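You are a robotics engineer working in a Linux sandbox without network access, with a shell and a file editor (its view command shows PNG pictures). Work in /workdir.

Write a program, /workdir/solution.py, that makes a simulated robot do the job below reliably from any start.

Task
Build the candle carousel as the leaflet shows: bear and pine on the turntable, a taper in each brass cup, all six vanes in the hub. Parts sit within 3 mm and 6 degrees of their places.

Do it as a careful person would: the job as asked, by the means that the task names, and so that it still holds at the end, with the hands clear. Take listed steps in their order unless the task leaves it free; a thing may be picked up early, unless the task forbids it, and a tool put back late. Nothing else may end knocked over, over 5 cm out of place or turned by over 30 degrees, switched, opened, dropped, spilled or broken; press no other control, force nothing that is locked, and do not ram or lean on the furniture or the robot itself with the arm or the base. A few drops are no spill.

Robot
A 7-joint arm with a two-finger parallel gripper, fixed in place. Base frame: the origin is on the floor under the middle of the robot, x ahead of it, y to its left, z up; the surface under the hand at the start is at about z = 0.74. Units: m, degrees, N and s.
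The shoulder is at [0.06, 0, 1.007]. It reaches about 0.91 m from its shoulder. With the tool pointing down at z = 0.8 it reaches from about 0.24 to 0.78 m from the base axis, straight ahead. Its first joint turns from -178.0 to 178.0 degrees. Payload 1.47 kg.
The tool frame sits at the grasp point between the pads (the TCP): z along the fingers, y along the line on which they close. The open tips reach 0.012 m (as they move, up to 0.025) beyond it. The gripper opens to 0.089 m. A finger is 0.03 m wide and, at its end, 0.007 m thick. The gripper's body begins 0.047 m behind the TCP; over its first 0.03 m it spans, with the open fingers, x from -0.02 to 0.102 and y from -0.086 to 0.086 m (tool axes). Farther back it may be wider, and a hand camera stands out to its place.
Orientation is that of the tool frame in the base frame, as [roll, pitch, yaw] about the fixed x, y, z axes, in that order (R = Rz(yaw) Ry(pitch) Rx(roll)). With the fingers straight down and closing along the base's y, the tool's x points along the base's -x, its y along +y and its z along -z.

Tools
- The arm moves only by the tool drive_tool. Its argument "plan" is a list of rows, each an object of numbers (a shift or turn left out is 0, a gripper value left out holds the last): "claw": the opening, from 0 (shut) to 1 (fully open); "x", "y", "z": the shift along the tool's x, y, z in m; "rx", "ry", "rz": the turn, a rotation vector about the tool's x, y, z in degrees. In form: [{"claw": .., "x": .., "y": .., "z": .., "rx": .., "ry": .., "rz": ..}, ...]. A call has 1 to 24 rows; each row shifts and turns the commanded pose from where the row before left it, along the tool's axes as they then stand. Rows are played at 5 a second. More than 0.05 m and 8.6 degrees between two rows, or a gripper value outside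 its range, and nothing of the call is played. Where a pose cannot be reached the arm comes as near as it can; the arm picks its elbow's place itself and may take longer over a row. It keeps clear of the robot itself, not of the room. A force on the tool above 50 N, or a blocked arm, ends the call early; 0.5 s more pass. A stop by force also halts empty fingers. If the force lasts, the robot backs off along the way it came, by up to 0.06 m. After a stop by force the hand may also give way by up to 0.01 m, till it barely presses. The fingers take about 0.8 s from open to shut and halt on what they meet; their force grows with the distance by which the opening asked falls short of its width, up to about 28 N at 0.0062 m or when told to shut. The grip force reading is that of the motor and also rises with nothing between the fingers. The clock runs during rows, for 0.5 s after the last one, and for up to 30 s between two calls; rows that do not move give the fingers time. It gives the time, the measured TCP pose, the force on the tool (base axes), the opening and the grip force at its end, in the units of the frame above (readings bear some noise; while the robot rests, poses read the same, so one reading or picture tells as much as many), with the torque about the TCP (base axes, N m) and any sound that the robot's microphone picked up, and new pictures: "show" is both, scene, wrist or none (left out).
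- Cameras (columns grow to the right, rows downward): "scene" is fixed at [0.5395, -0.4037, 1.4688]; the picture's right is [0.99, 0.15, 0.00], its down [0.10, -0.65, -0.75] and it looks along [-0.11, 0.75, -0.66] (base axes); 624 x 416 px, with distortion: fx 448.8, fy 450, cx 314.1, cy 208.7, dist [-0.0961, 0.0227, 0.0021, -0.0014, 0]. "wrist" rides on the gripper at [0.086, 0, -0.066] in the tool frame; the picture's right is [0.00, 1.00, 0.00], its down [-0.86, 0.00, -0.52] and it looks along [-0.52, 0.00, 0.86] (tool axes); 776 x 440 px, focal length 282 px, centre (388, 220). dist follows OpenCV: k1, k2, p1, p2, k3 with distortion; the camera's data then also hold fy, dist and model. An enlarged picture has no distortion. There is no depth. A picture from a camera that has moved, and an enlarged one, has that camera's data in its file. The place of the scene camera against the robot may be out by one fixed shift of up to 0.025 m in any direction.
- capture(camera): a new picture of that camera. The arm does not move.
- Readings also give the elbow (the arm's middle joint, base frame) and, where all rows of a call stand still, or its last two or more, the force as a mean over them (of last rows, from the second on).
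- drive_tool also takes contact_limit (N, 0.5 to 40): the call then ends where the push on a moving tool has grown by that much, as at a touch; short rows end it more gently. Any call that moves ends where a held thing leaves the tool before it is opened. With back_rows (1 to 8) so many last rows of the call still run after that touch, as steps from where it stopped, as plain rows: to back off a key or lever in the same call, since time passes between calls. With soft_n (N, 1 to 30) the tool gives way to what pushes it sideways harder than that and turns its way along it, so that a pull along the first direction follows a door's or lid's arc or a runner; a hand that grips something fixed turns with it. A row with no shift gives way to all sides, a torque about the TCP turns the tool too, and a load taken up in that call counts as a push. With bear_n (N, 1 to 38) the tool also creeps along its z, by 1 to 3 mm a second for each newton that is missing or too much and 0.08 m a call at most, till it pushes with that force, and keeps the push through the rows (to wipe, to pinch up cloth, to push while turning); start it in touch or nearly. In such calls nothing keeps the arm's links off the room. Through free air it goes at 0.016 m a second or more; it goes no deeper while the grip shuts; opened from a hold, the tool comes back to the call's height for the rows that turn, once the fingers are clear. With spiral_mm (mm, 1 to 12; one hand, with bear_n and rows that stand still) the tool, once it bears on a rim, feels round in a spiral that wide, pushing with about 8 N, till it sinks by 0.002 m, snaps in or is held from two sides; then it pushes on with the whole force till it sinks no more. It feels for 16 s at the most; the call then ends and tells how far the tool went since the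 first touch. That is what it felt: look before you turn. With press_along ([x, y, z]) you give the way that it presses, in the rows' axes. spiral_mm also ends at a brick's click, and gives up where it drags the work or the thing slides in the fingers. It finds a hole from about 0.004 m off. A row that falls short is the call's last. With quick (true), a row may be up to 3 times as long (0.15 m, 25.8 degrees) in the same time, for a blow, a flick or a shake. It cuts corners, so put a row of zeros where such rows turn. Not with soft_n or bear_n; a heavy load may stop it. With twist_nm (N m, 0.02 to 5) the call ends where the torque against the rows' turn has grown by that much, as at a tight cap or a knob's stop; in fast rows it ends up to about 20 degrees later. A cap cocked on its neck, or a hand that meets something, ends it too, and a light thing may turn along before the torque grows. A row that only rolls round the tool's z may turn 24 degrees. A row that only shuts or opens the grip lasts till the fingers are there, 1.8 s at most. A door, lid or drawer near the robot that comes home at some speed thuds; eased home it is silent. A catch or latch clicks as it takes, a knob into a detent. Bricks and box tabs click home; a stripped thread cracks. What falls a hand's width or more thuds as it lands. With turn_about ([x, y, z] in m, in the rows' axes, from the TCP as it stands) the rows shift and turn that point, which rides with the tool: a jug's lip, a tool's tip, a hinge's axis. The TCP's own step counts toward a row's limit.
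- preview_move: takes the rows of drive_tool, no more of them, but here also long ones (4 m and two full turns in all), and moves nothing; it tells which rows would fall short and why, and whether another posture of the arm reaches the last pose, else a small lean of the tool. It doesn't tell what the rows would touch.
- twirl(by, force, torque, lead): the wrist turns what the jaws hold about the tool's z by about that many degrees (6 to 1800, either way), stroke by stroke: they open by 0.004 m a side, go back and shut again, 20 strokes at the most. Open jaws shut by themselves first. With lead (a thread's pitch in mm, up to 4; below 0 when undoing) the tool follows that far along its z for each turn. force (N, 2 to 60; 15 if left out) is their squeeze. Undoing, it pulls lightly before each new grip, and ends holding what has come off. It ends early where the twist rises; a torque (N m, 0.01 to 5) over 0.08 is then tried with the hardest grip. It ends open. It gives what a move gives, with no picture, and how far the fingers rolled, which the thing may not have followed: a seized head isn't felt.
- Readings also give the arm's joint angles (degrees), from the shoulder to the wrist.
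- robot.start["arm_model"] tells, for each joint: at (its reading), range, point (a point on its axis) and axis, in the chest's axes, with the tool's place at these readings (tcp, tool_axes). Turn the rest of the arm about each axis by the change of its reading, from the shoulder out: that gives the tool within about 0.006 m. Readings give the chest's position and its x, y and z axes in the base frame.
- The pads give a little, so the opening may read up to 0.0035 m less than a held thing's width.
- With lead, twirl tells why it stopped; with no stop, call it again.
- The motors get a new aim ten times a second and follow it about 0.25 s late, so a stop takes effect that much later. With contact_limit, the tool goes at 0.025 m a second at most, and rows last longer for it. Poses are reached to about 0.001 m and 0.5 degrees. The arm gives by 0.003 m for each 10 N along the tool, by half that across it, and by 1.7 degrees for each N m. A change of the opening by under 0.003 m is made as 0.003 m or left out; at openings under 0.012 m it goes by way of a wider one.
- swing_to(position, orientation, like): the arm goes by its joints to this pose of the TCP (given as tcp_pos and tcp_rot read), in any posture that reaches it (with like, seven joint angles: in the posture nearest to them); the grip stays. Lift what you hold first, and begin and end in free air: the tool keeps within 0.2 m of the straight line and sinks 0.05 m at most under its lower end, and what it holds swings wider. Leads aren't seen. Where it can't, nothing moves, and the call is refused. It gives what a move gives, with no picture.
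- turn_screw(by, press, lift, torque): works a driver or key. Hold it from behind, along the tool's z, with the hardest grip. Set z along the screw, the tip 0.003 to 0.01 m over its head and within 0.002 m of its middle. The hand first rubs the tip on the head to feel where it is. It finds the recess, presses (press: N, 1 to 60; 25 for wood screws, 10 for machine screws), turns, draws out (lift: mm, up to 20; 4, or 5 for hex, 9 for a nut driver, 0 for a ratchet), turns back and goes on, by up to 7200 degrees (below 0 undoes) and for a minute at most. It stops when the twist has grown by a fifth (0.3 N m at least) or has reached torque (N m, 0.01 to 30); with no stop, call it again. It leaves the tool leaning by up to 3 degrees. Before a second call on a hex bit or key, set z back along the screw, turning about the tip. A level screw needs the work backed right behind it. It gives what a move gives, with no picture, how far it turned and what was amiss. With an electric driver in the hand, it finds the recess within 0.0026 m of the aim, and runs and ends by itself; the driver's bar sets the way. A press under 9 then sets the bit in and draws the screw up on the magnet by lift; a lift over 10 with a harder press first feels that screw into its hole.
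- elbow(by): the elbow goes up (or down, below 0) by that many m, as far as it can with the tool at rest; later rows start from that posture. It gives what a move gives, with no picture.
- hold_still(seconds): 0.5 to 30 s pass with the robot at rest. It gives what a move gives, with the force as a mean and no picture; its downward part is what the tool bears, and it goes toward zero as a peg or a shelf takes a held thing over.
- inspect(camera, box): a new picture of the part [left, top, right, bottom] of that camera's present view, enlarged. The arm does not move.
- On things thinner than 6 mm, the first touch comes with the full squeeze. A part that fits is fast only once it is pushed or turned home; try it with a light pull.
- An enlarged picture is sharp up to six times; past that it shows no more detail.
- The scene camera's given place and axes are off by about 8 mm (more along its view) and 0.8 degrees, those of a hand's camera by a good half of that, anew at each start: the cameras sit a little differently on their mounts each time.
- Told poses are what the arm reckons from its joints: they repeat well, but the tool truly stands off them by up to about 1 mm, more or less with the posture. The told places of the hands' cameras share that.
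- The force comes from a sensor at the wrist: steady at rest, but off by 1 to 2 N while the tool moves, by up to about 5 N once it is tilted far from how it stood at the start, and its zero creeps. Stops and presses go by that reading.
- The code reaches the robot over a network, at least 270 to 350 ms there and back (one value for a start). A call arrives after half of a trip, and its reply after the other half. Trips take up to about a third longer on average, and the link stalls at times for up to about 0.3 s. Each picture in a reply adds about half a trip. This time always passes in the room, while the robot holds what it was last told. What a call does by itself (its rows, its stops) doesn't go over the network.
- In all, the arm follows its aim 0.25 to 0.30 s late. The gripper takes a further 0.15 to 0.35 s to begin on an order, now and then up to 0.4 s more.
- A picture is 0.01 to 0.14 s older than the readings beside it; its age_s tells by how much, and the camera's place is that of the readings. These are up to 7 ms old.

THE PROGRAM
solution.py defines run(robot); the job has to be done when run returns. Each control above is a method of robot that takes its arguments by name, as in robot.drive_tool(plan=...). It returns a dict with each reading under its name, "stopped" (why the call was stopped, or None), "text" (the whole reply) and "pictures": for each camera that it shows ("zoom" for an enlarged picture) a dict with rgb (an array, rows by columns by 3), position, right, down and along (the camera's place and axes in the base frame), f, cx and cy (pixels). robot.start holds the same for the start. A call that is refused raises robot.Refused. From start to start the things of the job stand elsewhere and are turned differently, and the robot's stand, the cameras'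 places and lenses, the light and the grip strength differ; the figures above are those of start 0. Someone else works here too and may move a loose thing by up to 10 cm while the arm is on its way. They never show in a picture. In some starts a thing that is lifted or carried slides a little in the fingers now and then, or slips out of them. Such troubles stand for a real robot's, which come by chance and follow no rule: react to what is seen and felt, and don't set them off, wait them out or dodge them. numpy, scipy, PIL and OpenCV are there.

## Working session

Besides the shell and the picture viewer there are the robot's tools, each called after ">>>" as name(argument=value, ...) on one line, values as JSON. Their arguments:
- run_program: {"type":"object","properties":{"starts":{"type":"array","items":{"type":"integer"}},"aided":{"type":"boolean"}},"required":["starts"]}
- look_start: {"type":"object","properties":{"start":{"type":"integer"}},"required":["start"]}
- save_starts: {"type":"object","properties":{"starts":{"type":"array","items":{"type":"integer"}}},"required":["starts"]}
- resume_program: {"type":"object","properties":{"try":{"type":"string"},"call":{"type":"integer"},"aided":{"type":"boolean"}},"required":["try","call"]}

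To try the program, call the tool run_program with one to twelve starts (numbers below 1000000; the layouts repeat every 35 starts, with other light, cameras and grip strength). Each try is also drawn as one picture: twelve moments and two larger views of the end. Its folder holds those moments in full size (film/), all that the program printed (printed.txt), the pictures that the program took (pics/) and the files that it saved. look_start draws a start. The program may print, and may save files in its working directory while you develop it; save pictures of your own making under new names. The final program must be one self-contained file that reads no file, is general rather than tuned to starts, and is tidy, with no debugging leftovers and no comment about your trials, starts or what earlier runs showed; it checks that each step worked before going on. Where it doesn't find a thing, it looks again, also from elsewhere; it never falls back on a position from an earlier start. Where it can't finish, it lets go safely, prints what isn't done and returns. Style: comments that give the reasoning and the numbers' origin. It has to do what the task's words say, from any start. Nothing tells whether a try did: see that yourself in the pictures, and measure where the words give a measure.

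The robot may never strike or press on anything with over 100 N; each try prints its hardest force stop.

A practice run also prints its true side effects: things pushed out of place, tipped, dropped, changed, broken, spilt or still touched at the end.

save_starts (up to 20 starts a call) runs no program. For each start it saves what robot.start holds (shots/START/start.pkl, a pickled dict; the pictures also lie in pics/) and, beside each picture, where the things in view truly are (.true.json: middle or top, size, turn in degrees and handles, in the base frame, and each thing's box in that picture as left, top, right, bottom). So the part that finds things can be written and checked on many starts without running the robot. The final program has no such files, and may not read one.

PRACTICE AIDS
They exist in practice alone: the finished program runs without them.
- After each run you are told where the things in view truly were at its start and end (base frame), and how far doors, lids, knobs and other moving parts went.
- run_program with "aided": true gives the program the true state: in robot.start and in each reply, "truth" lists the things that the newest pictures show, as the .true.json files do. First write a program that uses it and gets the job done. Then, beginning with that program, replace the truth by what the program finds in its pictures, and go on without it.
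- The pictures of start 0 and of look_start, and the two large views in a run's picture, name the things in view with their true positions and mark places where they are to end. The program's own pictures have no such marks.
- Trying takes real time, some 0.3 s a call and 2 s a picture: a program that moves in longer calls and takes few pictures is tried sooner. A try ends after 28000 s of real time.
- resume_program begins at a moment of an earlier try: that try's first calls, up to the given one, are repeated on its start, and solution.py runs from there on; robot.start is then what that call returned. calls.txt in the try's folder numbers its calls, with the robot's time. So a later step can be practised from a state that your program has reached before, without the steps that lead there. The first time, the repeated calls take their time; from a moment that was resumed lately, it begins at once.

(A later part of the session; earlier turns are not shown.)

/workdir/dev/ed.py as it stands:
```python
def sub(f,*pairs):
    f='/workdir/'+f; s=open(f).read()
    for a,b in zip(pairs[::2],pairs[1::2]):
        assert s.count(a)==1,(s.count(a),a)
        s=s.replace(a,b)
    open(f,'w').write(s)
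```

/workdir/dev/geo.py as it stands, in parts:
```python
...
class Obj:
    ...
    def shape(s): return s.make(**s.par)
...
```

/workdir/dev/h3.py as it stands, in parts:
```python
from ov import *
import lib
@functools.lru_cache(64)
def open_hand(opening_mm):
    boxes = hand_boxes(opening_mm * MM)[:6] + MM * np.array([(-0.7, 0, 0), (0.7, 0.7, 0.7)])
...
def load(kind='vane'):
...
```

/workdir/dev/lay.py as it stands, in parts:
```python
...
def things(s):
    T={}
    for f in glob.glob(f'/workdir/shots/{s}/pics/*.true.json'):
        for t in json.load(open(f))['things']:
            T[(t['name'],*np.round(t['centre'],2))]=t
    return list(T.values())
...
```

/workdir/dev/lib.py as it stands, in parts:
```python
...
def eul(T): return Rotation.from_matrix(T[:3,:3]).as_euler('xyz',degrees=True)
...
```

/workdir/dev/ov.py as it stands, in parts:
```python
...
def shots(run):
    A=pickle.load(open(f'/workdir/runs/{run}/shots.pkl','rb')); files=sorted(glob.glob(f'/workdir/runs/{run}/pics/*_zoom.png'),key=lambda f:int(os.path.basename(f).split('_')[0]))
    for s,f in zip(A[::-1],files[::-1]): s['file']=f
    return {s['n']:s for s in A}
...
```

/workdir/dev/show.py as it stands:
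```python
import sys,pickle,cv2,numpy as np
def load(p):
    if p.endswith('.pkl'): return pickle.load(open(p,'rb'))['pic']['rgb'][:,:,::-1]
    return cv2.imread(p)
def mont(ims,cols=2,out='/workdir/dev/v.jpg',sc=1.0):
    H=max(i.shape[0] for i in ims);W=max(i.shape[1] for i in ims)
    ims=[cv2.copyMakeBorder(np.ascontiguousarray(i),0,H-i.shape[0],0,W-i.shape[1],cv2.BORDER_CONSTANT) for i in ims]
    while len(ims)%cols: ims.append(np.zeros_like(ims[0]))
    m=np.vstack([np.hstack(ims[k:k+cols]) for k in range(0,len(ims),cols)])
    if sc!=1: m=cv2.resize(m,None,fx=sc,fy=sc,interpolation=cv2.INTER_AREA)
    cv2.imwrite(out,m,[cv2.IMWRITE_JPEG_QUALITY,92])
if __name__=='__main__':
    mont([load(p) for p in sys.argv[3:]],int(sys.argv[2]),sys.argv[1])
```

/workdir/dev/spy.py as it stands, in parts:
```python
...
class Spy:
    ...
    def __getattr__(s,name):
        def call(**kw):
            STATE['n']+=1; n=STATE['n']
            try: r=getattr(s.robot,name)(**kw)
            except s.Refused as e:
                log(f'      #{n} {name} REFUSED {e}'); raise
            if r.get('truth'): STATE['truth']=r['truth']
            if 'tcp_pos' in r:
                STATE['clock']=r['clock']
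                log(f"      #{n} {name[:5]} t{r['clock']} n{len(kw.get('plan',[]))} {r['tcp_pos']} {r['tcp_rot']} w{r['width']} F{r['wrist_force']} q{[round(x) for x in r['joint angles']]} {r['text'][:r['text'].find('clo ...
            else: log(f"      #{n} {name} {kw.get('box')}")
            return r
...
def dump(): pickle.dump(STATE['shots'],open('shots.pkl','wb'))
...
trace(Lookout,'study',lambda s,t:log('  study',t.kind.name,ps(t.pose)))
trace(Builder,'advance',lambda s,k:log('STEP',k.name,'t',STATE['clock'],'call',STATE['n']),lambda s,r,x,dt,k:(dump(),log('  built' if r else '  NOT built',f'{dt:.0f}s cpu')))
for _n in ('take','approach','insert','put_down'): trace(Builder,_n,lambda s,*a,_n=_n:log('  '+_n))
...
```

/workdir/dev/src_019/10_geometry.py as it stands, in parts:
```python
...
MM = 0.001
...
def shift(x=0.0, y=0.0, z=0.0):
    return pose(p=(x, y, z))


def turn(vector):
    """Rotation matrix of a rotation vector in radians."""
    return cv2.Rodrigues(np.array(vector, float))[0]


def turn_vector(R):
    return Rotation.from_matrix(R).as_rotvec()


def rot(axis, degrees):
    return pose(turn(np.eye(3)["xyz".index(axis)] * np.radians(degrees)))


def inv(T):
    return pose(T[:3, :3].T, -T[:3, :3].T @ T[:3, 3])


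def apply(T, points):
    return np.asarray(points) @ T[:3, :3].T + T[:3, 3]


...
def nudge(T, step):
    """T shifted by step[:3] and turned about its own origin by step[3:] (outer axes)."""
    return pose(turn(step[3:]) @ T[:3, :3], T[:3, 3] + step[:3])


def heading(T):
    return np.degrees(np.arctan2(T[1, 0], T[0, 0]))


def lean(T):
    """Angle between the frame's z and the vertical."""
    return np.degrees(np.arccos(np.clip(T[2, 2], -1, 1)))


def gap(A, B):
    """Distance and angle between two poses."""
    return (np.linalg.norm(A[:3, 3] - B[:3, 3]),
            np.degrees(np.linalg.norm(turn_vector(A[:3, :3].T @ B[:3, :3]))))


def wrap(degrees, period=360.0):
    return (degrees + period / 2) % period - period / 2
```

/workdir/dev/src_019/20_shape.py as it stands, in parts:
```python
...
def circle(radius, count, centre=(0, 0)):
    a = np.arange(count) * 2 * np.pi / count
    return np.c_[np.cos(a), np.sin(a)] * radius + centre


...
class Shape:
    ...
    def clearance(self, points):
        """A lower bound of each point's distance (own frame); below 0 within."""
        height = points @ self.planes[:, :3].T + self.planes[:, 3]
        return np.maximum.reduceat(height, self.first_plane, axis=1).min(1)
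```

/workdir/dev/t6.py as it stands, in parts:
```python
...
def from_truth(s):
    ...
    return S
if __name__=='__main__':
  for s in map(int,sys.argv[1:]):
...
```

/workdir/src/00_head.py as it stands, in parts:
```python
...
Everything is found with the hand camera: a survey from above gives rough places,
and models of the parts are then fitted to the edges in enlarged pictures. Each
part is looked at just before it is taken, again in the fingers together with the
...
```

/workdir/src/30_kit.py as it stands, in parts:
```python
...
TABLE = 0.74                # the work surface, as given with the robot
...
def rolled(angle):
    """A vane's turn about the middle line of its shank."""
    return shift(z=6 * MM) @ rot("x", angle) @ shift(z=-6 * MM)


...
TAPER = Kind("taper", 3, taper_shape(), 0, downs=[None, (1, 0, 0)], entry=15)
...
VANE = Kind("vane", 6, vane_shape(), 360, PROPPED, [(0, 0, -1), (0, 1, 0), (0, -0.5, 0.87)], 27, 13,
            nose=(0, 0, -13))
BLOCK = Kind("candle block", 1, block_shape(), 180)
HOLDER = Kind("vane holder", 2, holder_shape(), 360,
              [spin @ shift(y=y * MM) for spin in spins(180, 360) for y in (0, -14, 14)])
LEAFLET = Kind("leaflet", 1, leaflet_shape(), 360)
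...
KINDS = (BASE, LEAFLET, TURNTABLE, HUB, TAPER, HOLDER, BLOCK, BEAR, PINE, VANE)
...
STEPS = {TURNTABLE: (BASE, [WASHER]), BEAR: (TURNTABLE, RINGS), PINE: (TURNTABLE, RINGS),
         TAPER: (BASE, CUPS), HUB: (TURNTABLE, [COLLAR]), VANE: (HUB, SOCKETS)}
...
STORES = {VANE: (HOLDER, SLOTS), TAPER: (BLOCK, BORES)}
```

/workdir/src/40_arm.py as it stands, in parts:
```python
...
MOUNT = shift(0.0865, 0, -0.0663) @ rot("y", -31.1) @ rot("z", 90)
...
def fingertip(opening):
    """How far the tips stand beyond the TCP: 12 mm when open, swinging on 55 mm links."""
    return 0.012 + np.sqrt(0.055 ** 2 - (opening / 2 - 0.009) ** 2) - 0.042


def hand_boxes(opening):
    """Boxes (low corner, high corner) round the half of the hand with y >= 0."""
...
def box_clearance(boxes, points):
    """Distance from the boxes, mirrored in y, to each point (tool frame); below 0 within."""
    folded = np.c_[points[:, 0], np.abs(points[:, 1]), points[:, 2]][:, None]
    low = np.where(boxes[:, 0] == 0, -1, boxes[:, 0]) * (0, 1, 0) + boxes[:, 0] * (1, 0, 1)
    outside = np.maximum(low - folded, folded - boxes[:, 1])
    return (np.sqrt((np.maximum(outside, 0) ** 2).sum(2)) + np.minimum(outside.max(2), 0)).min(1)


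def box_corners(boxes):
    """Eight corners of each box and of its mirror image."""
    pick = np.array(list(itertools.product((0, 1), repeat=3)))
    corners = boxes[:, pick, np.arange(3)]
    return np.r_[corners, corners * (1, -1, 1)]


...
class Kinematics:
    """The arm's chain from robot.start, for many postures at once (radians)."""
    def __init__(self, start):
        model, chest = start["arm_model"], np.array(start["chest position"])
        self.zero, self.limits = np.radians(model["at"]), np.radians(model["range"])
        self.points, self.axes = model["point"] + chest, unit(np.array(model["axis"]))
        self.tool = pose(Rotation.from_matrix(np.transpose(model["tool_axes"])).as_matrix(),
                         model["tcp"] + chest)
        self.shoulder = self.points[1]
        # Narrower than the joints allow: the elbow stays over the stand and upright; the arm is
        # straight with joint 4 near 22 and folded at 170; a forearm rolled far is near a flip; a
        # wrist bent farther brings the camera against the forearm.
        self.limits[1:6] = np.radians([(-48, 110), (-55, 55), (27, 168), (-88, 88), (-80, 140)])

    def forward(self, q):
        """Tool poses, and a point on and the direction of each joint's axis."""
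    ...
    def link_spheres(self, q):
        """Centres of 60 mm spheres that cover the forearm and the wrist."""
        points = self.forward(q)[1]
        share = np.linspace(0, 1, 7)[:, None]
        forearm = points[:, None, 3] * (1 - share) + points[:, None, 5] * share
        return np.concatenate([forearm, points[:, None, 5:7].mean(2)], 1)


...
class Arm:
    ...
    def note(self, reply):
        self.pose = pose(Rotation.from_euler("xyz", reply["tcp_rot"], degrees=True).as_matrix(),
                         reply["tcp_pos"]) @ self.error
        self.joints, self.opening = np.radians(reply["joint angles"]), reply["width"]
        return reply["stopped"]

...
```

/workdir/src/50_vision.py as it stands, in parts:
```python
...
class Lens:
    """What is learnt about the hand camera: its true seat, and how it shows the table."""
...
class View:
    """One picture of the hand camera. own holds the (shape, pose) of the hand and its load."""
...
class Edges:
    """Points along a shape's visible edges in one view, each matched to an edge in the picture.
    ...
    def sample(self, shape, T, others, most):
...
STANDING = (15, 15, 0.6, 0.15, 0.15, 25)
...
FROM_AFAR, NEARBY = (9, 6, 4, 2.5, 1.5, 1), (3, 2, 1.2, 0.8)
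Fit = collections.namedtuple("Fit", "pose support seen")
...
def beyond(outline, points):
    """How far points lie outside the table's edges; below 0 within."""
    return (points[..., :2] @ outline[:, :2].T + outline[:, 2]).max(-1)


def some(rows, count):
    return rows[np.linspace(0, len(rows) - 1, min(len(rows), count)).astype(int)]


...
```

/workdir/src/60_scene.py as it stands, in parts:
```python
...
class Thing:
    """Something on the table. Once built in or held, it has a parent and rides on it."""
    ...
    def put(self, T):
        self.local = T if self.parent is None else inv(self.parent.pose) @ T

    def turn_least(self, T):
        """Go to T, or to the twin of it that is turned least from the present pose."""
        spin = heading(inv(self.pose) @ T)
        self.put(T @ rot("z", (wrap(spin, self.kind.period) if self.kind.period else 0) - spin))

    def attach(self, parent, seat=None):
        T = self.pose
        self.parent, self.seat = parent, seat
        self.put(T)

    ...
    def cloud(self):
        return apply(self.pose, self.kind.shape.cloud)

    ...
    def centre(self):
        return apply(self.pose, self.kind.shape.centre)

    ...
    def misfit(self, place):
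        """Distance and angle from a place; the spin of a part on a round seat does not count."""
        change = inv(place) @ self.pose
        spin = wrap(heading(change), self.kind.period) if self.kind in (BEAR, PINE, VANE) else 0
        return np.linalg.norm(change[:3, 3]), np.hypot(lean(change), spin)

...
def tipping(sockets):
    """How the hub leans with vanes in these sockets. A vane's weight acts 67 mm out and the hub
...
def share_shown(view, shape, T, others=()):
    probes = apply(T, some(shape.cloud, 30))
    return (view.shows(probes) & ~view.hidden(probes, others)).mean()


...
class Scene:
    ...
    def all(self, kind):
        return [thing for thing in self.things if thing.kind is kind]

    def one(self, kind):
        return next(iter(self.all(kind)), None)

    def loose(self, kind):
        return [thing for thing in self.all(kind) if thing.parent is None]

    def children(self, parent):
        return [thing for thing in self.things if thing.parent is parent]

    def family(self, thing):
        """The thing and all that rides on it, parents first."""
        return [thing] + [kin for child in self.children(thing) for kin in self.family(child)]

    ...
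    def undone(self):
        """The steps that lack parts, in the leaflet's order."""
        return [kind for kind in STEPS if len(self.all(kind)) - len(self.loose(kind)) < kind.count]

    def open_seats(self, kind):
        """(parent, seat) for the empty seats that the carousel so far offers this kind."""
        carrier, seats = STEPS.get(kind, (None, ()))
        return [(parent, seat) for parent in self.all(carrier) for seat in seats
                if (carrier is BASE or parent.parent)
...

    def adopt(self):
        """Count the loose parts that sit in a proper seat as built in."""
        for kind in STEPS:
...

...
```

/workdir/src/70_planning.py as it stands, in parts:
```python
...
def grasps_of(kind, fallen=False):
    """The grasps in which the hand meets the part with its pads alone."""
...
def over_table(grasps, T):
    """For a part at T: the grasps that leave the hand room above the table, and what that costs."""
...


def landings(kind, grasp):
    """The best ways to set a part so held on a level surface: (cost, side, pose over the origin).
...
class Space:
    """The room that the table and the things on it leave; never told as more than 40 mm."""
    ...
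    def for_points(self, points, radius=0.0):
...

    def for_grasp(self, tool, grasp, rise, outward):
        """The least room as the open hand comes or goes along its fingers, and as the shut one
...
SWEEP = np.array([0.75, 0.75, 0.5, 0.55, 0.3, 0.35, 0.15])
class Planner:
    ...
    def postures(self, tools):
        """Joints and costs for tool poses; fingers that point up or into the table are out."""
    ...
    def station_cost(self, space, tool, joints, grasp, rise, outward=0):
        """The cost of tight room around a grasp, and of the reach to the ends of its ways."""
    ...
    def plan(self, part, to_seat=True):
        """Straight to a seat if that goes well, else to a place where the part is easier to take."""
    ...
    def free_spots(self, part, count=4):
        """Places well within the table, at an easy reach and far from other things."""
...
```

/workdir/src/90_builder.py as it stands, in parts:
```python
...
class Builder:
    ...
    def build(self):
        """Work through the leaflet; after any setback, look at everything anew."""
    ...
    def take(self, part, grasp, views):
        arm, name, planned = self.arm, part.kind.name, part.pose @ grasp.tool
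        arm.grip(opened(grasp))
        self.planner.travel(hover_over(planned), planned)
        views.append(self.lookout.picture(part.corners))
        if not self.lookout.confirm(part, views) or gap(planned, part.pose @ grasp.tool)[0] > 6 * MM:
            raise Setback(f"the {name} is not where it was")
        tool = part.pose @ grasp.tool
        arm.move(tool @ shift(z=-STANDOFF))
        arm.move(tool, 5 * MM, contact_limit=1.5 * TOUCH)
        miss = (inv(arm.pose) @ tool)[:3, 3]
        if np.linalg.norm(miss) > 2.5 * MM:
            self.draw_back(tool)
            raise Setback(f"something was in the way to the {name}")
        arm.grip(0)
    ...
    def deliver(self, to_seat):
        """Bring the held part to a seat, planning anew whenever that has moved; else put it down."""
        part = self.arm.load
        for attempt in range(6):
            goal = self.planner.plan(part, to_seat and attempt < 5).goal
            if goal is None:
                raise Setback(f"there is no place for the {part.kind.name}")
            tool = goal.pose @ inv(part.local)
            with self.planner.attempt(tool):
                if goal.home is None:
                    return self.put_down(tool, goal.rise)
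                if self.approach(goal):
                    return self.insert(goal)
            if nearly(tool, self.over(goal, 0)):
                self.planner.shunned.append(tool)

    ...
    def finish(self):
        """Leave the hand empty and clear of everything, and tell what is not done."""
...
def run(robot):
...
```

```bash
cd /workdir/dev && ./py - <<'EOF'
from ed import sub
sub('src/90_builder.py','''        for attempt in range(6):
            goal = self.planner.plan(part, to_seat and attempt < 5).goal''','''        for count in range(6):
            goal = self.planner.plan(part, to_seat and count < 5).goal''')
EOF
cat > mk_scenes.py <<'EOF'
# scenes.pkl: layout -> (things, outline) for the offline simulator
from t6 import *
K={k.name:k for k in KINDS}; out={}; rng=np.random.default_rng(0)
runs={}
for d in sorted(glob.glob('/workdir/runs/01[6-9]_*')+glob.glob('/workdir/runs/02*')):
    if os.path.exists(d+'/shots.pkl'): runs.setdefault(int(d.split('start')[1])%35,[]).append(d)
for s in range(35):
    S=from_truth(s); src='truth'
    for d in runs.get(s,[]):
        A=pickle.load(open(d+'/shots.pkl','rb')); S.outline=A[-1]['outline']
        if len(S.all(VANE))<6:
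            full=[a for a in A if sum(n=='vane' and not b for n,T,b in a['things'])==6]
            if full:
                S.things=[t for t in S.things if t.kind is not VANE]+[Thing(VANE,T) for n,T,b in full[len(full)//4]['things'] if n=='vane']; src=d[-12:]
    while len(S.all(VANE))<6:
        src='filled'; h=S.one(HOLDER).pose; T=shift(*h[:2,3]+rng.uniform(-.2,.2,2),TABLE)@rot('z',rng.uniform(0,360))@VANE.rests[rng.integers(3)]
        if beyond(S.outline,T[:3,3])<-.06 and np.hypot(*T[:2,3])<.75 and Space(S).tree.query(apply(T,VANE.shape.cloud))[0].min()>.008: S.things.append(Thing(VANE,T))
    out[s]=([(t.kind.name,t.pose) for t in S.things],S.outline); print(s,src,len(S.things),end='; ')
pickle.dump(out,open('scenes.pkl','wb'))
EOF
./py mk_scenes.py
cat > sim.py <<'EOF'
# offline kinematic simulator with truth-fed vision: sim.py [-v] [-t trouble] layouts...
from lib import *
import traceback, builtins
K={k.name:k for k in KINDS}; KIND_OF={id(k.shape):k for k in KINDS}
SCENES=pickle.load(open('/workdir/dev/scenes.pkl','rb')); VERBOSE='-v' in sys.argv
def ps(T): return f"{(T[:3,3]*1e3).round(0).tolist()} {eul(T).round(0).tolist()}"
def say(*a):
    if VERBOSE: builtins.print(*a,flush=True)
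class World:
    class Refused(Exception): pass
    def __init__(w,n,trouble):
        w.rng=np.random.default_rng(n); w.trouble=trouble; w.events=[]; w.calls=0; w.relays=0; w.pics=0; w.moves=0; w.slips=0; w.setbacks=0
        w.start=pickle.load(open(f'/workdir/shots/{n%35}/start.pkl','rb')); w.chain=Kinematics(w.start); w.range=np.radians(w.start['arm_model']['range'])
        w.S=Scene(); w.S.things=[Thing(K[k],T) for k,T in SCENES[n%35][0]]; w.S.outline=SCENES[n%35][1]
        w.q=np.radians(w.start['joint angles']); w.cmd=w.pose; w.width=.089; w.load=None; w.space=None; w.qmin=0
        w.start['pictures']['wrist']=w.inspect(box=[0,0,776,440])['pictures']['zoom']
    @property
    def pose(w): return w.chain.forward(w.q[None])[0][0]
    def event(w,s):
        if not w.events or w.events[-1].split('@')[0]!=s: w.events.append(f'{s}@{w.calls}'); say('  !!',s,w.calls)
    def reply(w,stopped=None):
        T=w.pose; w.calls+=1
        if w.calls>2500: raise KeyboardInterrupt
        return {'tcp_pos':T[:3,3],'tcp_rot':eul(T),'joint angles':np.degrees(w.q),'width':w.width,'stopped':stopped}
    def ik(w,T,q):
        q=q.copy()
        for i in range(40):
            F,p,a=w.chain.forward(q[None]); m=np.r_[T[:3,3]-F[0,:3,3],.2*turn_vector(T[:3,:3]@F[0,:3,:3].T)]
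            if np.linalg.norm(m)<1e-5: break
            J=np.c_[np.cross(a[0],F[0,:3,3]-p[0]),.2*a[0]].T; d=J.T@np.linalg.solve(J@J.T+1e-5*np.eye(6),m)
            q=np.clip(q+d/max(1,abs(d).max()/.3),*w.range.T)
        return q
    def check(w,qs,how):
        w.space=w.space or Space(w.S); sp=w.space; w.qmin=min(w.qmin,np.degrees(qs[:,1].min()))
        for T,links in zip(w.chain.forward(qs)[0],w.chain.link_spheres(qs)):
            P=apply(inv(T),sp.cloud[sp.tree.query_ball_point(apply(T,(0,0,-.08)),.22)]); B=hand_boxes(w.width)
            if len(P) and box_clearance(B,P).min()<-.5*MM:
                p=apply(T,P[box_clearance(B,P).argmin()]); w.event(f'HAND {how} '+min(w.S.things,key=lambda t:np.linalg.norm(t.cloud-p,axis=1).min()).kind.name)
            if apply(T,box_corners(B))[...,2].min()<TABLE-MM: w.event('HAND table')
            if sp.for_points(links,.05)<0: w.event('LINK '+how)
            if w.load and how=='swing' and sp.for_points(apply(T@w.load.local,w.load.kind.shape.cloud))<MM: w.event('LOAD swing')
    def free(w,t,T):
        fam=w.S.family(t); P=apply(T@inv(t.pose),np.vstack([x.cloud for x in fam]))
        return beyond(w.S.outline,P).max()<0 and Space(w.S,*fam).tree.query(P)[0].min()>.004 and .3<np.hypot(*T[:2,3])<.85
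    def meddle(w):
        r=w.rng
        if w.moves<2 and r.random()<.008*w.trouble:
            t=r.choice([t for t in w.S.things if not t.parent and t.kind not in (HOLDER,BLOCK,LEAFLET) and t.pose[2,3]<TABLE+.016 and not (t.kind is TAPER and not t.standing)])
            for i in range(30):
                T=shift(*r.uniform(-.07,.07,2))@shift(*t.centre)@rot('z',r.uniform(-20,20))@shift(*-t.centre)@t.pose
                if w.free(t,T) and np.linalg.norm(t.centre-w.pose[:3,3])>.2: t.put(T); w.moves+=1; w.space=None; say('  moved',t.kind.name); break
        if w.load and w.slips<2 and r.random()<.03*w.trouble:
            t=w.load; t.attach(None); w.S.things.append(t); w.load=w.space=None; w.width=0; w.slips+=1; say('  slipped',t.kind.name)
            for i in range(999):
                T=shift(*t.centre[:2]+r.normal(0,.03+i*.002,2),TABLE)@rot('z',r.uniform(0,360))@t.kind.rests[r.integers(len(t.kind.rests))]
                if w.free(t,T): t.put(T); break
            return 'left the tool'
    def swing_to(w,position,orientation,like):
        T=pose(Rotation.from_euler('xyz',orientation,degrees=True).as_matrix(),position); q=w.ik(T,np.radians(like))
        qs=np.linspace(w.q,q,3+int((abs(q-w.q)*SWEEP).max()/.02)); tr=w.chain.forward(qs)[0][:,:3,3]
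        if tr[:,2].min()<tr[[0,-1],2].min()-.04 or np.linalg.norm(tr-np.linspace(tr[0],tr[-1],len(tr)),axis=1).max()>.17: w.event('WILD')
        w.check(qs,'swing'); w.q=q; w.cmd=T
        return w.reply(w.meddle())
    def hold_still(w,seconds): return w.reply()
    def drive_tool(w,plan,contact_limit=None):
        assert 1<=len(plan)<=24
        if 'claw' in plan[0]: w.claw(plan[0]['claw']*.089); return w.reply()
        qs=[]
        for r in plan:
            s=np.array([r[k] for k in ('x','y','z','rx','ry','rz')]); assert np.linalg.norm(s[:3])<=.05 and np.linalg.norm(s[3:])<=8.6
            w.cmd=w.cmd@pose(turn(np.radians(s[3:])),s[:3]); q=w.ik(w.cmd,w.q)
            if abs(q-w.q).max()>.6: w.event('JUMP')
            w.q=q; qs.append(q)
        w.check(np.array(qs),'rows')
        if gap(w.cmd,w.pose)[0]>.002: w.event('SHORT')
        return w.reply()
    def claw(w,width):
        T=w.pose; w.space=None
        if w.load and width>w.width:
            t=w.load; t.attach(None); w.S.things.append(t); w.load=None
            for parent,seat in w.S.open_seats(t.kind):
                if t.misfit(parent.pose@seat)[0]<3.5*MM and t.misfit(parent.pose@seat)[1]<12:
                    P=parent.pose@seat; t.put(P@(rot('y',3.5) if t.kind is VANE else rot('z',heading(inv(P)@t.pose)))); t.attach(parent,seat)
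                    if t.kind is VANE:
                        spin=w.rng.normal(0,2)+w.rng.uniform(-40,40)*(w.rng.random()<.1*w.trouble)
                        parent.local=parent.seat@rot('z',heading(parent.local)+spin*(w.rng.random()<.5))@tipping([v.seat for v in w.S.children(parent)])
                    break
            else:
                w.relays+=1; rest=max(t.kind.rests,key=lambda R:R[2,:3]@t.pose[2,:3]); rest=rot('z',heading(t.pose@inv(rest))+w.rng.normal(0,3))@rest
                t.put(shift(*(t.centre-apply(rest,t.kind.shape.centre))[:2],TABLE)@rest)
        elif width<w.width and not w.load:
            for t in w.S.things:
                P=apply(inv(T),t.cloud); tip=fingertip(w.width); P=P[(abs(P[:,0])<.015)&(P[:,2]<tip+.001)&(P[:,2]>tip-.04)&(abs(P[:,1])<w.width/2)]
                if len(P) and np.ptp(P[:,1])>width:
                    if t.parent or t.kind not in STEPS: w.event('GRIPPED '+t.kind.name)
                    hold=inv(t.pose)@T; width=np.ptp(P[:,1])
                    if t.kind is VANE and abs(hold[0,1])<.5:
                        roll=wrap(np.degrees(np.arctan2(hold[2,1],hold[1,1])),180)
                        if abs(roll)<10 and w.rng.random()<.7: hold=rolled(-roll)@hold; width=8.05*MM
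                        elif abs(roll)<10: width=(8.05+abs(roll)*.05)*MM
                    w.S.things.remove(t); t.parent,t.local,w.load=w,inv(hold),t; break
        w.width=width
    def inspect(w,camera='wrist',box=None):
        w.calls+=1; w.pics+=1; C=w.pose@MOUNT; k=776/(box[2]-box[0]); assert box[0]>=0 and box[1]>=0 and box[2]<=776 and box[3]<=440
        return {'pictures':{'zoom':dict(rgb=np.zeros((440,776,3),np.uint8),f=282*k,cx=(388-box[0])*k,cy=(220-box[1])*k,right=C[:3,0],down=C[:3,1],along=C[:3,2],position=C[:3,3])}}
    def truths(w,kind): return w.S.all(kind)+([w.load] if w.load and w.load.kind is kind else [])
def twin(kind,T):
    best=None
    for t in W.truths(kind):
        x=Thing(kind,T); x.turn_least(t.pose); d=np.linalg.norm(apply(x.pose,kind.shape.corners)-apply(T,kind.shape.corners),axis=1).mean()
        if best is None or d<best[0]: best=d,x.pose
    return best
def fit(shape,prior,views,sigma=STANDING,reaches=FROM_AFAR,others=(),pivot=None):
    d,T=twin(KIND_OF[id(shape)],prior); seen=0
    for v in views:
        e=Edges.__new__(Edges); e.view=v; e.sample(shape,prior,others,100); seen+=e.share*(len(e.points)>=3)
    if not seen: return Fit(prior,0.,0.)
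    if d>2*max(reaches)*MM: return Fit(prior,.2,seen)
    return Fit(nudge(T,np.r_[W.rng.normal(0,.2*MM,3),np.radians(W.rng.normal(0,.2,3))]),.78,seen)
def colour_share(views,shape,T,others):
    P=apply(T,some(shape.core,80)); return .1+.8*np.any([shape.clearance(apply(inv(t.pose),P))<3*MM for t in W.truths(KIND_OF[id(shape)])],0).mean()
class TopView:
    def __init__(s,views,centre,half): s.views,s.centre,s.half=views,np.array(centre[:2]),half
    def explain(s,b): pass
    def table_outline(s): return W.S.outline
    def strangers(s,o): return np.zeros((0,3))
    def search(s,kind,*a,**k): return [(1,t.pose) for t in W.S.all(kind) if abs(t.centre[:2]-s.centre).max()<s.half]
def calibrate(lens,shape,T,*a): return T
Lens.learn_hue=lambda s,v:None
View.beside_fingers=lambda s,p:np.zeros(len(p),bool)
Scene.left_its_place=lambda s,t,v:twin(t.kind,t.pose)[0]>.015 and share_shown(v,*t.body)>.5
def trace(cls,name,after):
    f=getattr(cls,name)
    def g(self,*a,**k): t0=time.process_time(); r=f(self,*a,**k); after(self,r,time.process_time()-t0,*a,**k); return r
    setattr(cls,name,g)
trace(Planner,'plan',lambda s,P,dt,part,*a,**k:say(f"   plan{'*'*(part is s.arm.load)} {part.kind.name} {ps(part.pose)} cost {P.cost:.1f} {dt:.0f}s",*(() if P.grasp is None else (ps(P.grasp.tool),'seat' if P.goal.home else 'TABLE'))))
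trace(Builder,'advance',lambda s,r,dt,k:say(k.name,'built' if r else 'NOT built',W.calls))
def print(s):
    say(s,W.calls)
    if s.startswith('Setback'): W.setbacks+=1; any(x in s for x in ('slipped','where it was')) or W.event(s[9:-1])
    else: W.said=s
def play(n,trouble):
    global W; W=World(n,trouble); W.said=''; t0=time.process_time()
    try: run(W)
    except KeyboardInterrupt: W.said='ENDLESS'
    except Exception: W.said=traceback.format_exc()[-500:]
    builtins.print(n,'OK' if not W.S.undone() and W.said.startswith('The') else 'FAIL '+W.said,f'calls{W.calls} pics{W.pics} relays{W.relays} mv{W.moves} sl{W.slips} sb{W.setbacks} q2:{W.qmin:.0f} {time.process_time()-t0:.0f}s',*W.events[:8],flush=True)
if __name__=='__main__':
    a=[x for x in sys.argv[1:] if x!='-v']; trouble=0
    if a[0]=='-t': trouble=float(a[1]); a=a[2:]
    for n in map(int,a): play(n,trouble)
EOF
export OMP_NUM_THREADS=1 OPENBLAS_NUM_THREADS=1; timeout 500 ./py sim.py 0
```

```text
0 truth 15; 1 truth 16; 2 s/016_start2 15; 3 truth 15; 4 019_start109 16; 5 truth 15; 6 truth 16; 7 019_start112 15; 8 truth 15; 9 019_start114 15; 10 truth 15; 11 filled 16; 12 /018_start47 16; 13 truth 15; 14 truth 16; 15 truth 15; 16 /018_start51 15; 17 filled 16; 18 truth 16; 19 truth 15; 20 truth 16; 21 truth 16; 22 019_start127 16; 23 filled 16; 24 truth 16; 25 filled 16; 26 truth 15; 27 truth 16; 28 /018_start63 16; 29 truth 16; 30 019_start135 16; 31 filled 16; 32 filled 16; 33 filled 16; 34 filled 16; 0 FAIL  ~~~~~~~~~^^^^^^^^^^^^^^^^^^^^^^^^^^^^^^^^^
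    return _wrapfunc(a, 'argmax', axis=axis, out=out, **kwds)
    return bound(*args, **kwds)
ValueError: attempt to get argmax of an empty sequence
 calls24 pics11 relays0 mv0 sl0 sb0 q2:-7 1s
```

```bash
cd /workdir/dev && ./py - <<'EOF'
from lib import *
S=pickle.load(open('scenes.pkl','rb'))
for s in range(35):
    c=collections.Counter(k for k,T in S[s][0]); print(s,[(k.name,c[k.name]) for k in KINDS if c[k.name]!=k.count],end='; ')
d=json.load(open(glob.glob('/workdir/shots/0/pics/*scene*.true.json')[0])); print([t['name'] for t in (d if isinstance(d,list) else d['things'])])
EOF
```

```text
0 [('leaflet', 0), ('vane holder', 1), ('candle block', 0)]; 1 [('vane holder', 1), ('candle block', 0)]; 2 [('leaflet', 0), ('vane holder', 1), ('candle block', 0)]; 3 [('leaflet', 0), ('vane holder', 1), ('candle block', 0)]; 4 [('leaflet', 0), ('vane holder', 1)]; 5 [('leaflet', 0), ('vane holder', 1), ('candle block', 0)]; 6 [('leaflet', 0), ('vane holder', 1)]; 7 [('leaflet', 0), ('vane holder', 1), ('candle block', 0)]; 8 [('leaflet', 0), ('vane holder', 1), ('candle block', 0)]; 9 [('leaflet', 0), ('vane holder', 1), ('candle block', 0)]; 10 [('leaflet', 0), ('vane holder', 1), ('candle block', 0)]; 11 [('vane holder', 1), ('candle block', 0)]; 12 [('leaflet', 0), ('vane holder', 1)]; 13 [('leaflet', 0), ('vane holder', 1), ('candle block', 0)]; 14 [('leaflet', 0), ('candle block', 0)]; 15 [('leaflet', 0), ('vane holder', 1), ('candle block', 0)]; 16 [('leaflet', 0), ('vane holder', 1), ('candle block', 0)]; 17 [('leaflet', 0), ('vane holder', 1)]; 18 [('leaflet', 0), ('candle block', 0)]; 19 [('leaflet', 0), ('vane holder', 1), ('candle block', 0)]; 20 [('leaflet', 0), ('vane holder', 1)]; 21 [('leaflet', 0), ('vane holder', 1)]; 22 [('leaflet', 0), ('vane holder', 1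)]; 23 [('leaflet', 0), ('candle block', 0)]; 24 [('vane holder', 1), ('candle block', 0)]; 25 [('leaflet', 0), ('vane holder', 1)]; 26 [('leaflet', 0), ('vane holder', 1), ('candle block', 0)]; 27 [('vane holder', 1), ('candle block', 0)]; 28 [('leaflet', 0), ('vane holder', 1)]; 29 [('leaflet', 0), ('candle block', 0)]; 30 [('vane holder', 1), ('candle block', 0)]; 31 [('leaflet', 0), ('vane holder', 1)]; 32 [('vane holder', 1), ('candle block', 0)]; 33 [('leaflet', 0), ('vane holder', 1)]; 34 [('vane holder', 1), ('candle block', 0)]; ['carousel base', 'carousel turntable', 'fretwork bear', 'fretwork pine', 'beeswax taper', 'beeswax taper', 'beeswax taper', 'vane hub', 'carousel vane', 'carousel vane', 'carousel vane', 'carousel vane', 'carousel vane', 'carousel vane', 'vane holder']
```

```bash
cd /workdir/dev && ./py - <<'EOF'
from ed import sub
sub('dev/mk_scenes.py','''        if len(S.all(VANE))<6:
            full=[a for a in A if sum(n=='vane' and not b for n,T,b in a['things'])==6]
            if full:
                S.things=[t for t in S.things if t.kind is not VANE]+[Thing(VANE,T) for n,T,b in full[len(full)//4]['things'] if n=='vane']; src=d[-12:]
''','''        full=[a for a in A if sum(n=='vane' and not b for n,T,b in a['things'])==6]
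        if full:
            F=(VANE,HOLDER,BLOCK,LEAFLET)
            S.things=[t for t in S.things if t.kind not in F]+[Thing(K[n],T) for n,T,b in full[len(full)//4]['things'] if K[n] in F]; src=d[-12:]
    for kind,(store,slots) in STORES.items():
        for t in S.all(kind):
            if lean(t.pose)<8 and t.pose[2,3]>TABLE+.004 and len(S.all(store))<store.count and not any(gap(h.pose@x,t.pose)[0]<.01 for h in S.all(store) for x in slots):
                S.things.append(Thing(store,max((t.pose@inv(x) for x in slots),key=lambda H:sum(gap(H@x,o.pose)[0]<.005 for x in slots for o in S.all(kind)))))
''')
sub('dev/sim.py',"W.said=traceback.format_exc()[-500:]","W.said='\\n'.join(l for l in traceback.format_exc().split('\\n') if '^^' not in l and '~~' not in l)[-900:]",
"        w.q=np.radians(w.start['joint angles'])","        for k in (HOLDER,BLOCK,LEAFLET): k.count=len(w.S.all(k))\n        w.q=np.radians(w.start['joint angles'])")
EOF
./py mk_scenes.py; export OMP_NUM_THREADS=1 OPENBLAS_NUM_THREADS=1; timeout 500 ./py sim.py 0
```

```text
0 018_start105 18; 1 019_start106 18; 2 s/017_start2 18; 3 truth 17; 4 019_start109 18; 5 019_start110 18; 6 truth 17; 7 019_start112 18; 8 truth 17; 9 019_start114 18; 10 /018_start45 18; 11 filled 17; 12 019_start117 18; 13 truth 17; 14 truth 17; 15 truth 17; 16 019_start121 18; 17 filled 17; 18 truth 17; 19 truth 16; 20 truth 17; 21 truth 17; 22 019_start127 18; 23 filled 17; 24 truth 18; 25 filled 16; 26 truth 17; 27 truth 18; 28 /018_start63 18; 29 truth 17; 30 019_start135 18; 31 filled 16; 32 filled 17; 33 filled 16; 34 filled 17; 0 FAIL  "/workdir/dev/_all.py", line 2298, in build
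    self.lookout.survey()
  File "/workdir/dev/_all.py", line 2155, in survey
    scene, first, top = self.scene, not self.gauge_views, whole_table(self.overview())
  File "/workdir/dev/_all.py", line 2116, in overview
    self.scene.outline = whole_table(views).table_outline()
  File "/workdir/dev/_all.py", line 1088, in table_outline
    largest = np.argmax(np.bincount(labels.ravel())[1:]) + 1
    return _wrapfunc(a, 'argmax', axis=axis, out=out, **kwds)
    return bound(*args, **kwds)
ValueError: attempt to get argmax of an empty sequence
 calls24 pics11 relays0 mv0 sl0 sb0 q2:-7 1s
```

```bash
cd /workdir/dev && ./py - <<'EOF'
from ed import sub
sub('dev/sim.py',"def play(n,trouble):","import lib\nfor _n in ('fit','colour_share','TopView','calibrate','print'): setattr(lib,_n,globals()[_n])\ndef play(n,trouble):")
EOF
export OMP_NUM_THREADS=1 OPENBLAS_NUM_THREADS=1; (timeout 550 ./py sim.py 0 > s0.txt &  timeout 550 ./py sim.py 5 > s1.txt; wait); cat s0.txt s1.txt
```

```text
0 OK calls542 pics179 relays3 mv0 sl0 sb0 q2:-27 89s
5 OK calls577 pics185 relays3 mv0 sl0 sb0 q2:-24 124s
```

```bash
cd /workdir/dev; export OMP_NUM_THREADS=1 OPENBLAS_NUM_THREADS=1; nohup ./py sim.py 1 2 3 4 6 7 8 9 10 11 12 13 14 15 16 17 > s0.txt 2>&1 &
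cd /workdir/dev; export OMP_NUM_THREADS=1 OPENBLAS_NUM_THREADS=1; nohup ./py sim.py 30 18 19 20 21 22 23 24 25 26 27 28 29 31 32 33 34 > s1.txt 2>&1 &
sleep 570; cat /workdir/dev/s0.txt /workdir/dev/s1.txt
```

```text
1 OK calls500 pics169 relays1 mv0 sl0 sb0 q2:-22 113s
2 OK calls476 pics165 relays0 mv0 sl0 sb0 q2:-27 76s
3 OK calls493 pics167 relays1 mv0 sl0 sb0 q2:-34 75s
4 FAIL Not built in: vane. calls775 pics293 relays1 mv0 sl0 sb12 q2:-31 102s there is no place to look from@447
6 OK calls492 pics167 relays1 mv0 sl0 sb0 q2:-46 54s
7 OK calls476 pics167 relays1 mv0 sl0 sb0 q2:-32 70s
30 OK calls490 pics167 relays1 mv0 sl0 sb0 q2:-33 91s
18 OK calls517 pics175 relays2 mv0 sl0 sb0 q2:-27 81s
19 OK calls503 pics173 relays2 mv0 sl0 sb0 q2:-22 82s
20 OK calls520 pics173 relays2 mv0 sl0 sb0 q2:-31 80s
21 OK calls481 pics167 relays1 mv0 sl0 sb0 q2:-41 68s
22 OK calls521 pics173 relays2 mv0 sl0 sb0 q2:-50 102s
```

```bash
sleep 575; cat /workdir/dev/s0.txt /workdir/dev/s1.txt | tail -n +7 | grep -v '^\(30\|18\|19\|20\|21\|22\) '
```

```text
8 FAIL Not built in: vane. calls884 pics341 relays1 mv0 sl0 sb12 q2:-24 183s there is no way to take the vane@464
9 OK calls510 pics173 relays2 mv0 sl0 sb0 q2:-45 128s HAND swing vane@427 LOAD swing@435
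10 OK calls576 pics197 relays4 mv0 sl0 sb1 q2:-26 122s the fingers did not shut on the turntable@64
11 OK calls516 pics173 relays2 mv0 sl0 sb0 q2:-30 111s
23 OK calls642 pics209 relays8 mv0 sl0 sb0 q2:-27 224s
24 OK calls523 pics173 relays2 mv0 sl0 sb0 q2:-24 88s
25 OK calls567 pics185 relays4 mv0 sl0 sb0 q2:-49 112s
26 OK calls517 pics173 relays2 mv0 sl0 sb0 q2:-45 119s
```

```bash
sleep 400; cat /workdir/dev/s0.txt | tail -n 4; tail -n 5 /workdir/dev/s1.txt; pgrep -f sim.py
```

```text
12 FAIL Not built in: vane. calls946 pics357 relays3 mv0 sl0 sb12 q2:-49 157s there is no way to take the vane@522
13 OK calls496 pics167 relays1 mv0 sl0 sb0 q2:-31 102s
14 OK calls462 pics163 relays0 mv0 sl0 sb0 q2:-28 73s
15 OK calls493 pics169 relays1 mv0 sl0 sb0 q2:-29 100s
25 OK calls567 pics185 relays4 mv0 sl0 sb0 q2:-49 112s
26 OK calls517 pics173 relays2 mv0 sl0 sb0 q2:-45 119s
27 FAIL Not built in: vane. calls879 pics341 relays1 mv0 sl0 sb12 q2:-23 214s there is no way to take the vane@456
28 OK calls539 pics179 relays3 mv0 sl0 sb0 q2:-35 124s
29 OK calls518 pics173 relays2 mv0 sl0 sb0 q2:-24 84s
7108
7109
```

```bash
cd /workdir/dev && sleep 200; tail -n 2 s0.txt; tail -n 4 s1.txt; pkill -f sim.py; ./py - <<'EOF'
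from ed import sub
sub('dev/sim.py',"w.events.append(f'{s}@{w.calls}'); say('  !!',s,w.calls)","w.events.append(f'{s}@{w.calls}'); say('  !!',s,w.calls); len(w.events)==1 and w.dump()",
"    def reply(w,","""    def dump(w):
        def flat(S,load): return [(t.kind.name,t.pose,t.parent is not None and t is not load) for t in S.things+[load]*bool(load)]
        pickle.dump(dict(true=flat(w.S,w.load),known=flat(w.B.scene,w.B.arm.load),q=w.q,width=w.width,load=bool(w.load),outline=w.S.outline),open(f'/workdir/dev/dump{w.n}.pkl','wb'))
        if '-x' in sys.argv: raise KeyboardInterrupt
    def reply(w,""","w.trouble=trouble;","w.trouble=trouble; w.n=n;","try: run(W)","try: W.B=Builder(W); W.B.build(); W.B.finish()","if x!='-v']","if x not in ('-v','-x')]")
EOF
cat >> sim.py <<'EOF'
def restore(n):
    global W; W=World(n,0); D=pickle.load(open(f'/workdir/dev/dump{n}.pkl','rb')); W.q,W.width=D['q'],D['width']; W.cmd=W.pose; B=W.B=Builder(W); B.arm.note(W.reply()); B.arm.aim=B.arm.pose
    for S,key,owner in ((W.S,'true',W),(B.scene,'known',B.arm)):
        S.things=[Thing(K[k],T) for k,T,_ in D[key]]; S.outline=D['outline']
        if D['load']: t=S.things.pop(); t.attach(owner); owner.load=t; t.firm=True; B.lookout.expected_hold=t.local
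        S.adopt()
    B.lookout.gauge_views=[0]
    return W,B
def draw(S,extra=(),name='v.jpg'):
    im=np.full((700,800,3),255,np.uint8); px=lambda P:np.c_[(P[:,0]+.25)*700,700-(P[:,1]+.2)*700].astype(int)
    for t in sorted(S.things,key=lambda t:t.centre[2]):
        for h in t.kind.shape.hulls: cv2.polylines(im,[cv2.convexHull(px(apply(t.pose,h)).astype(np.int32))],True,(0,0,200) if t.parent else (0,0,0),1)
    for P in (np.array([(.06,0,0)]),*extra):
        for p in px(P): cv2.circle(im,tuple(map(int,p)),3,(255,0,0),-1)
    cv2.imwrite('/workdir/dev/'+name,im); return im
EOF
export OMP_NUM_THREADS=1 OPENBLAS_NUM_THREADS=1; (timeout 370 ./py sim.py -v -x 4 8 9 > s0.txt &  timeout 370 ./py sim.py -v -x 12 27 > s1.txt; wait); grep -B4 '!!' s0.txt s1.txt | cut -c1-170
```

```text
16 OK calls505 pics167 relays1 mv0 sl0 sb0 q2:-45 108s
17 FAIL Not built in: vane. calls903 pics341 relays1 mv0 sl0 sb12 q2:-42 117s there is no way to take the vane@467
29 OK calls518 pics173 relays2 mv0 sl0 sb0 q2:-24 84s
31 OK calls487 pics169 relays1 mv0 sl0 sb0 q2:-25 90s
32 OK calls495 pics167 relays1 mv0 sl0 sb0 q2:-19 101s HAND rows hub@483
33 OK calls496 pics167 relays1 mv0 sl0 sb0 q2:-34 81s
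s0.txt-   plan* vane [336.0, 387.0, 805.0] [-32.0, 9.0, -34.0] cost 0.0 0s [20.0, 1.0, 31.0] [180.0, 0.0, 180.0] seat
s0.txt-vane built 447
s0.txt-   plan vane [959.0, -677.0, 742.0] [-106.0, -14.0, 87.0] cost inf 0s
s0.txt-Setback: there is no place to look from. 447
s0.txt:  !! there is no place to look from 447
--
s0.txt-vane built 455
s0.txt-   plan vane [607.0, 236.0, 752.0] [-32.0, 9.0, 30.0] cost inf 3s
s0.txt-   plan vane [607.0, 236.0, 752.0] [-32.0, 9.0, 30.0] cost inf 3s
s0.txt-Setback: there is no way to take the vane. 464
s0.txt:  !! there is no way to take the vane 464
--
s0.txt-vane built 413
s0.txt-   plan vane [232.0, 299.0, 753.0] [-33.0, 7.0, -53.0] cost 15.6 7s [20.0, -11.0, 23.0] [147.0, -14.0, -171.0] TABLE
s0.txt-   plan vane [390.0, 123.0, 756.0] [-30.0, 10.0, -8.0] cost 11.8 7s [20.0, -10.0, 28.0] [156.0, 0.0, 180.0] TABLE
s0.txt-   plan vane [232.0, 299.0, 753.0] [-32.0, 8.0, -53.0] cost 14.2 6s [20.0, -11.0, 23.0] [147.0, -14.0, -171.0] TABLE
s0.txt:  !! HAND swing vane 427
--
s1.txt-vane built 513
s1.txt-   plan vane [427.0, 48.0, 744.0] [-100.0, -13.0, 89.0] cost inf 1s
s1.txt-   plan vane [428.0, 47.0, 745.0] [-101.0, -14.0, 89.0] cost inf 1s
s1.txt-Setback: there is no way to take the vane. 522
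s1.txt:  !! there is no way to take the vane 522
--
s1.txt-vane built 447
s1.txt-   plan vane [535.0, 272.0, 753.0] [-32.0, 8.0, 54.0] cost inf 3s
s1.txt-   plan vane [535.0, 272.0, 752.0] [-32.0, 9.0, 54.0] cost inf 3s
s1.txt-Setback: there is no way to take the vane. 456
s1.txt:  !! there is no way to take the vane 456
```

```bash
cd /workdir/dev && ./py - <<'EOF'
from sim import *
import sim
ims=[]
for n in (8,12,27,9):
    W,B=restore(n); ims.append(cv2.resize(draw(W.S,[W.pose[None,:3,3]])[50:650,150:750],None,fx=.9,fy=.9,interpolation=cv2.INTER_AREA))
mont(ims,2,'v.jpg')
EOF
```

```text
(no output)
```

View /workdir/dev/v.jpg

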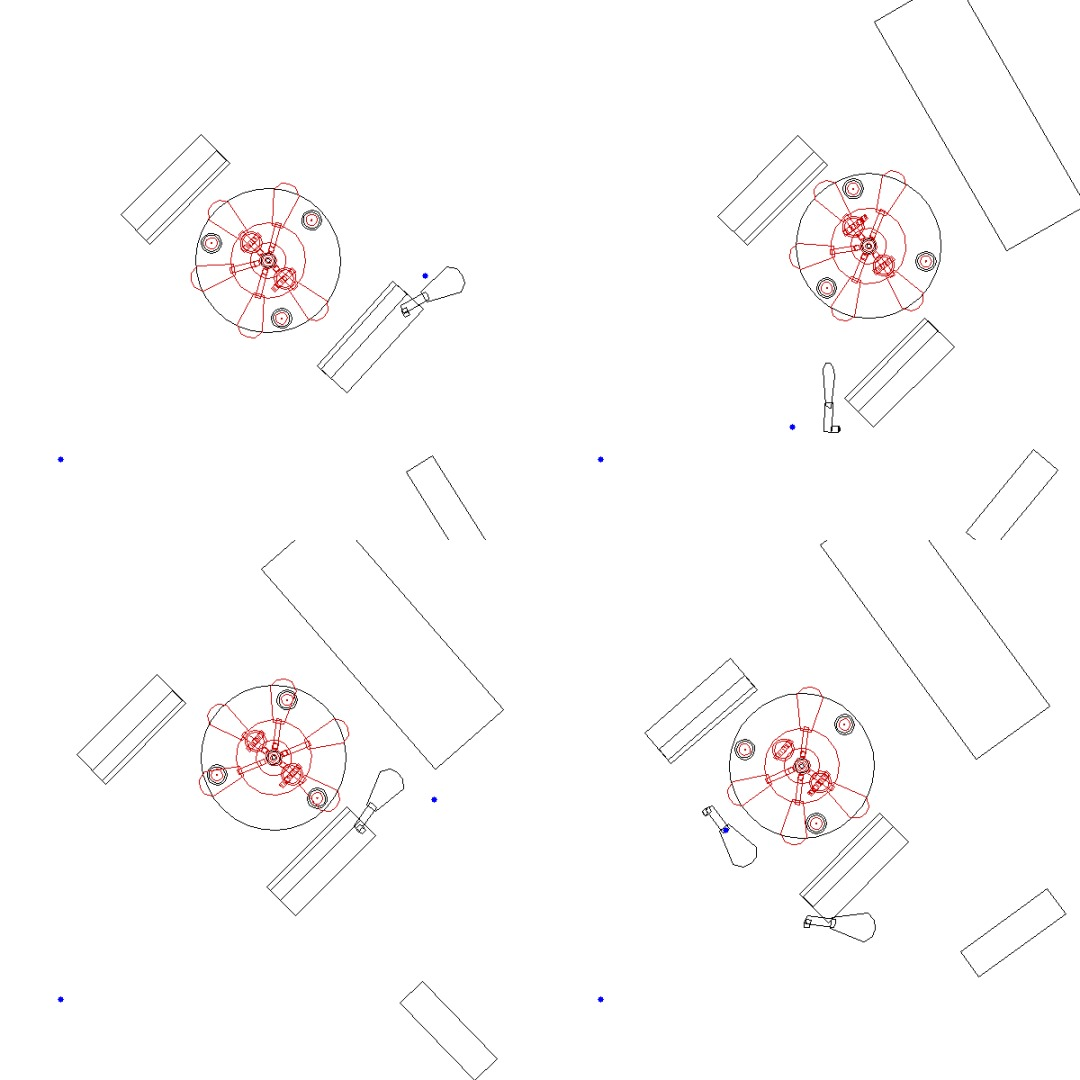

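```bash
cd /workdir/dev && ./py - <<'EOF'
from sim import *
W,B=restore(12); P=B.planner; part=B.scene.loose(VANE)[0]
G=over_table(grasps_of(VANE,True),part.pose); print=builtins.print
print(len(grasps_of(VANE,True)),len(G))
sp=Space(B.scene,part)
tools=part.pose@np.array([g.tool for g,_ in G]); q,c=P.postures(tools)
for (g,t),T,qq,cc in zip(G,tools,q,c):
    if cc<np.inf: print(ps(g.tool),f'w{g.width*1e3:.0f} table{t:.1f} post{cc:.1f} room{sp.for_grasp(T,g,.053,0)*1e3:.1f} st{P.station_cost(sp,T,qq,g,.053):.1f} lean{180-lean(T):.0f}',[(round(a,1),b) for a,b,_ in landings(VANE,g)])
print([ps(r) for r in VANE.rests], P.free_spots(part))
EOF
```

```text
1304 2
['[0.0, 0.0, 13.0] [-32.0, 9.0, -2.0]', '[0.0, 0.0, 5.0] [-90.0, -10.0, 10.0]', '[0.0, 0.0, 16.0] [151.0, 5.0, 19.0]'] [(array([0.2, 0.5]), np.float64(0.10518335874003693)), (array([0.1, 0.5]), np.float64(0.35679078556117894)), (array([0.2, 0.5]), np.float64(0.5126159099266505)), (array([0.6, 0. ]), np.float64(0.9050110091567348))]
```

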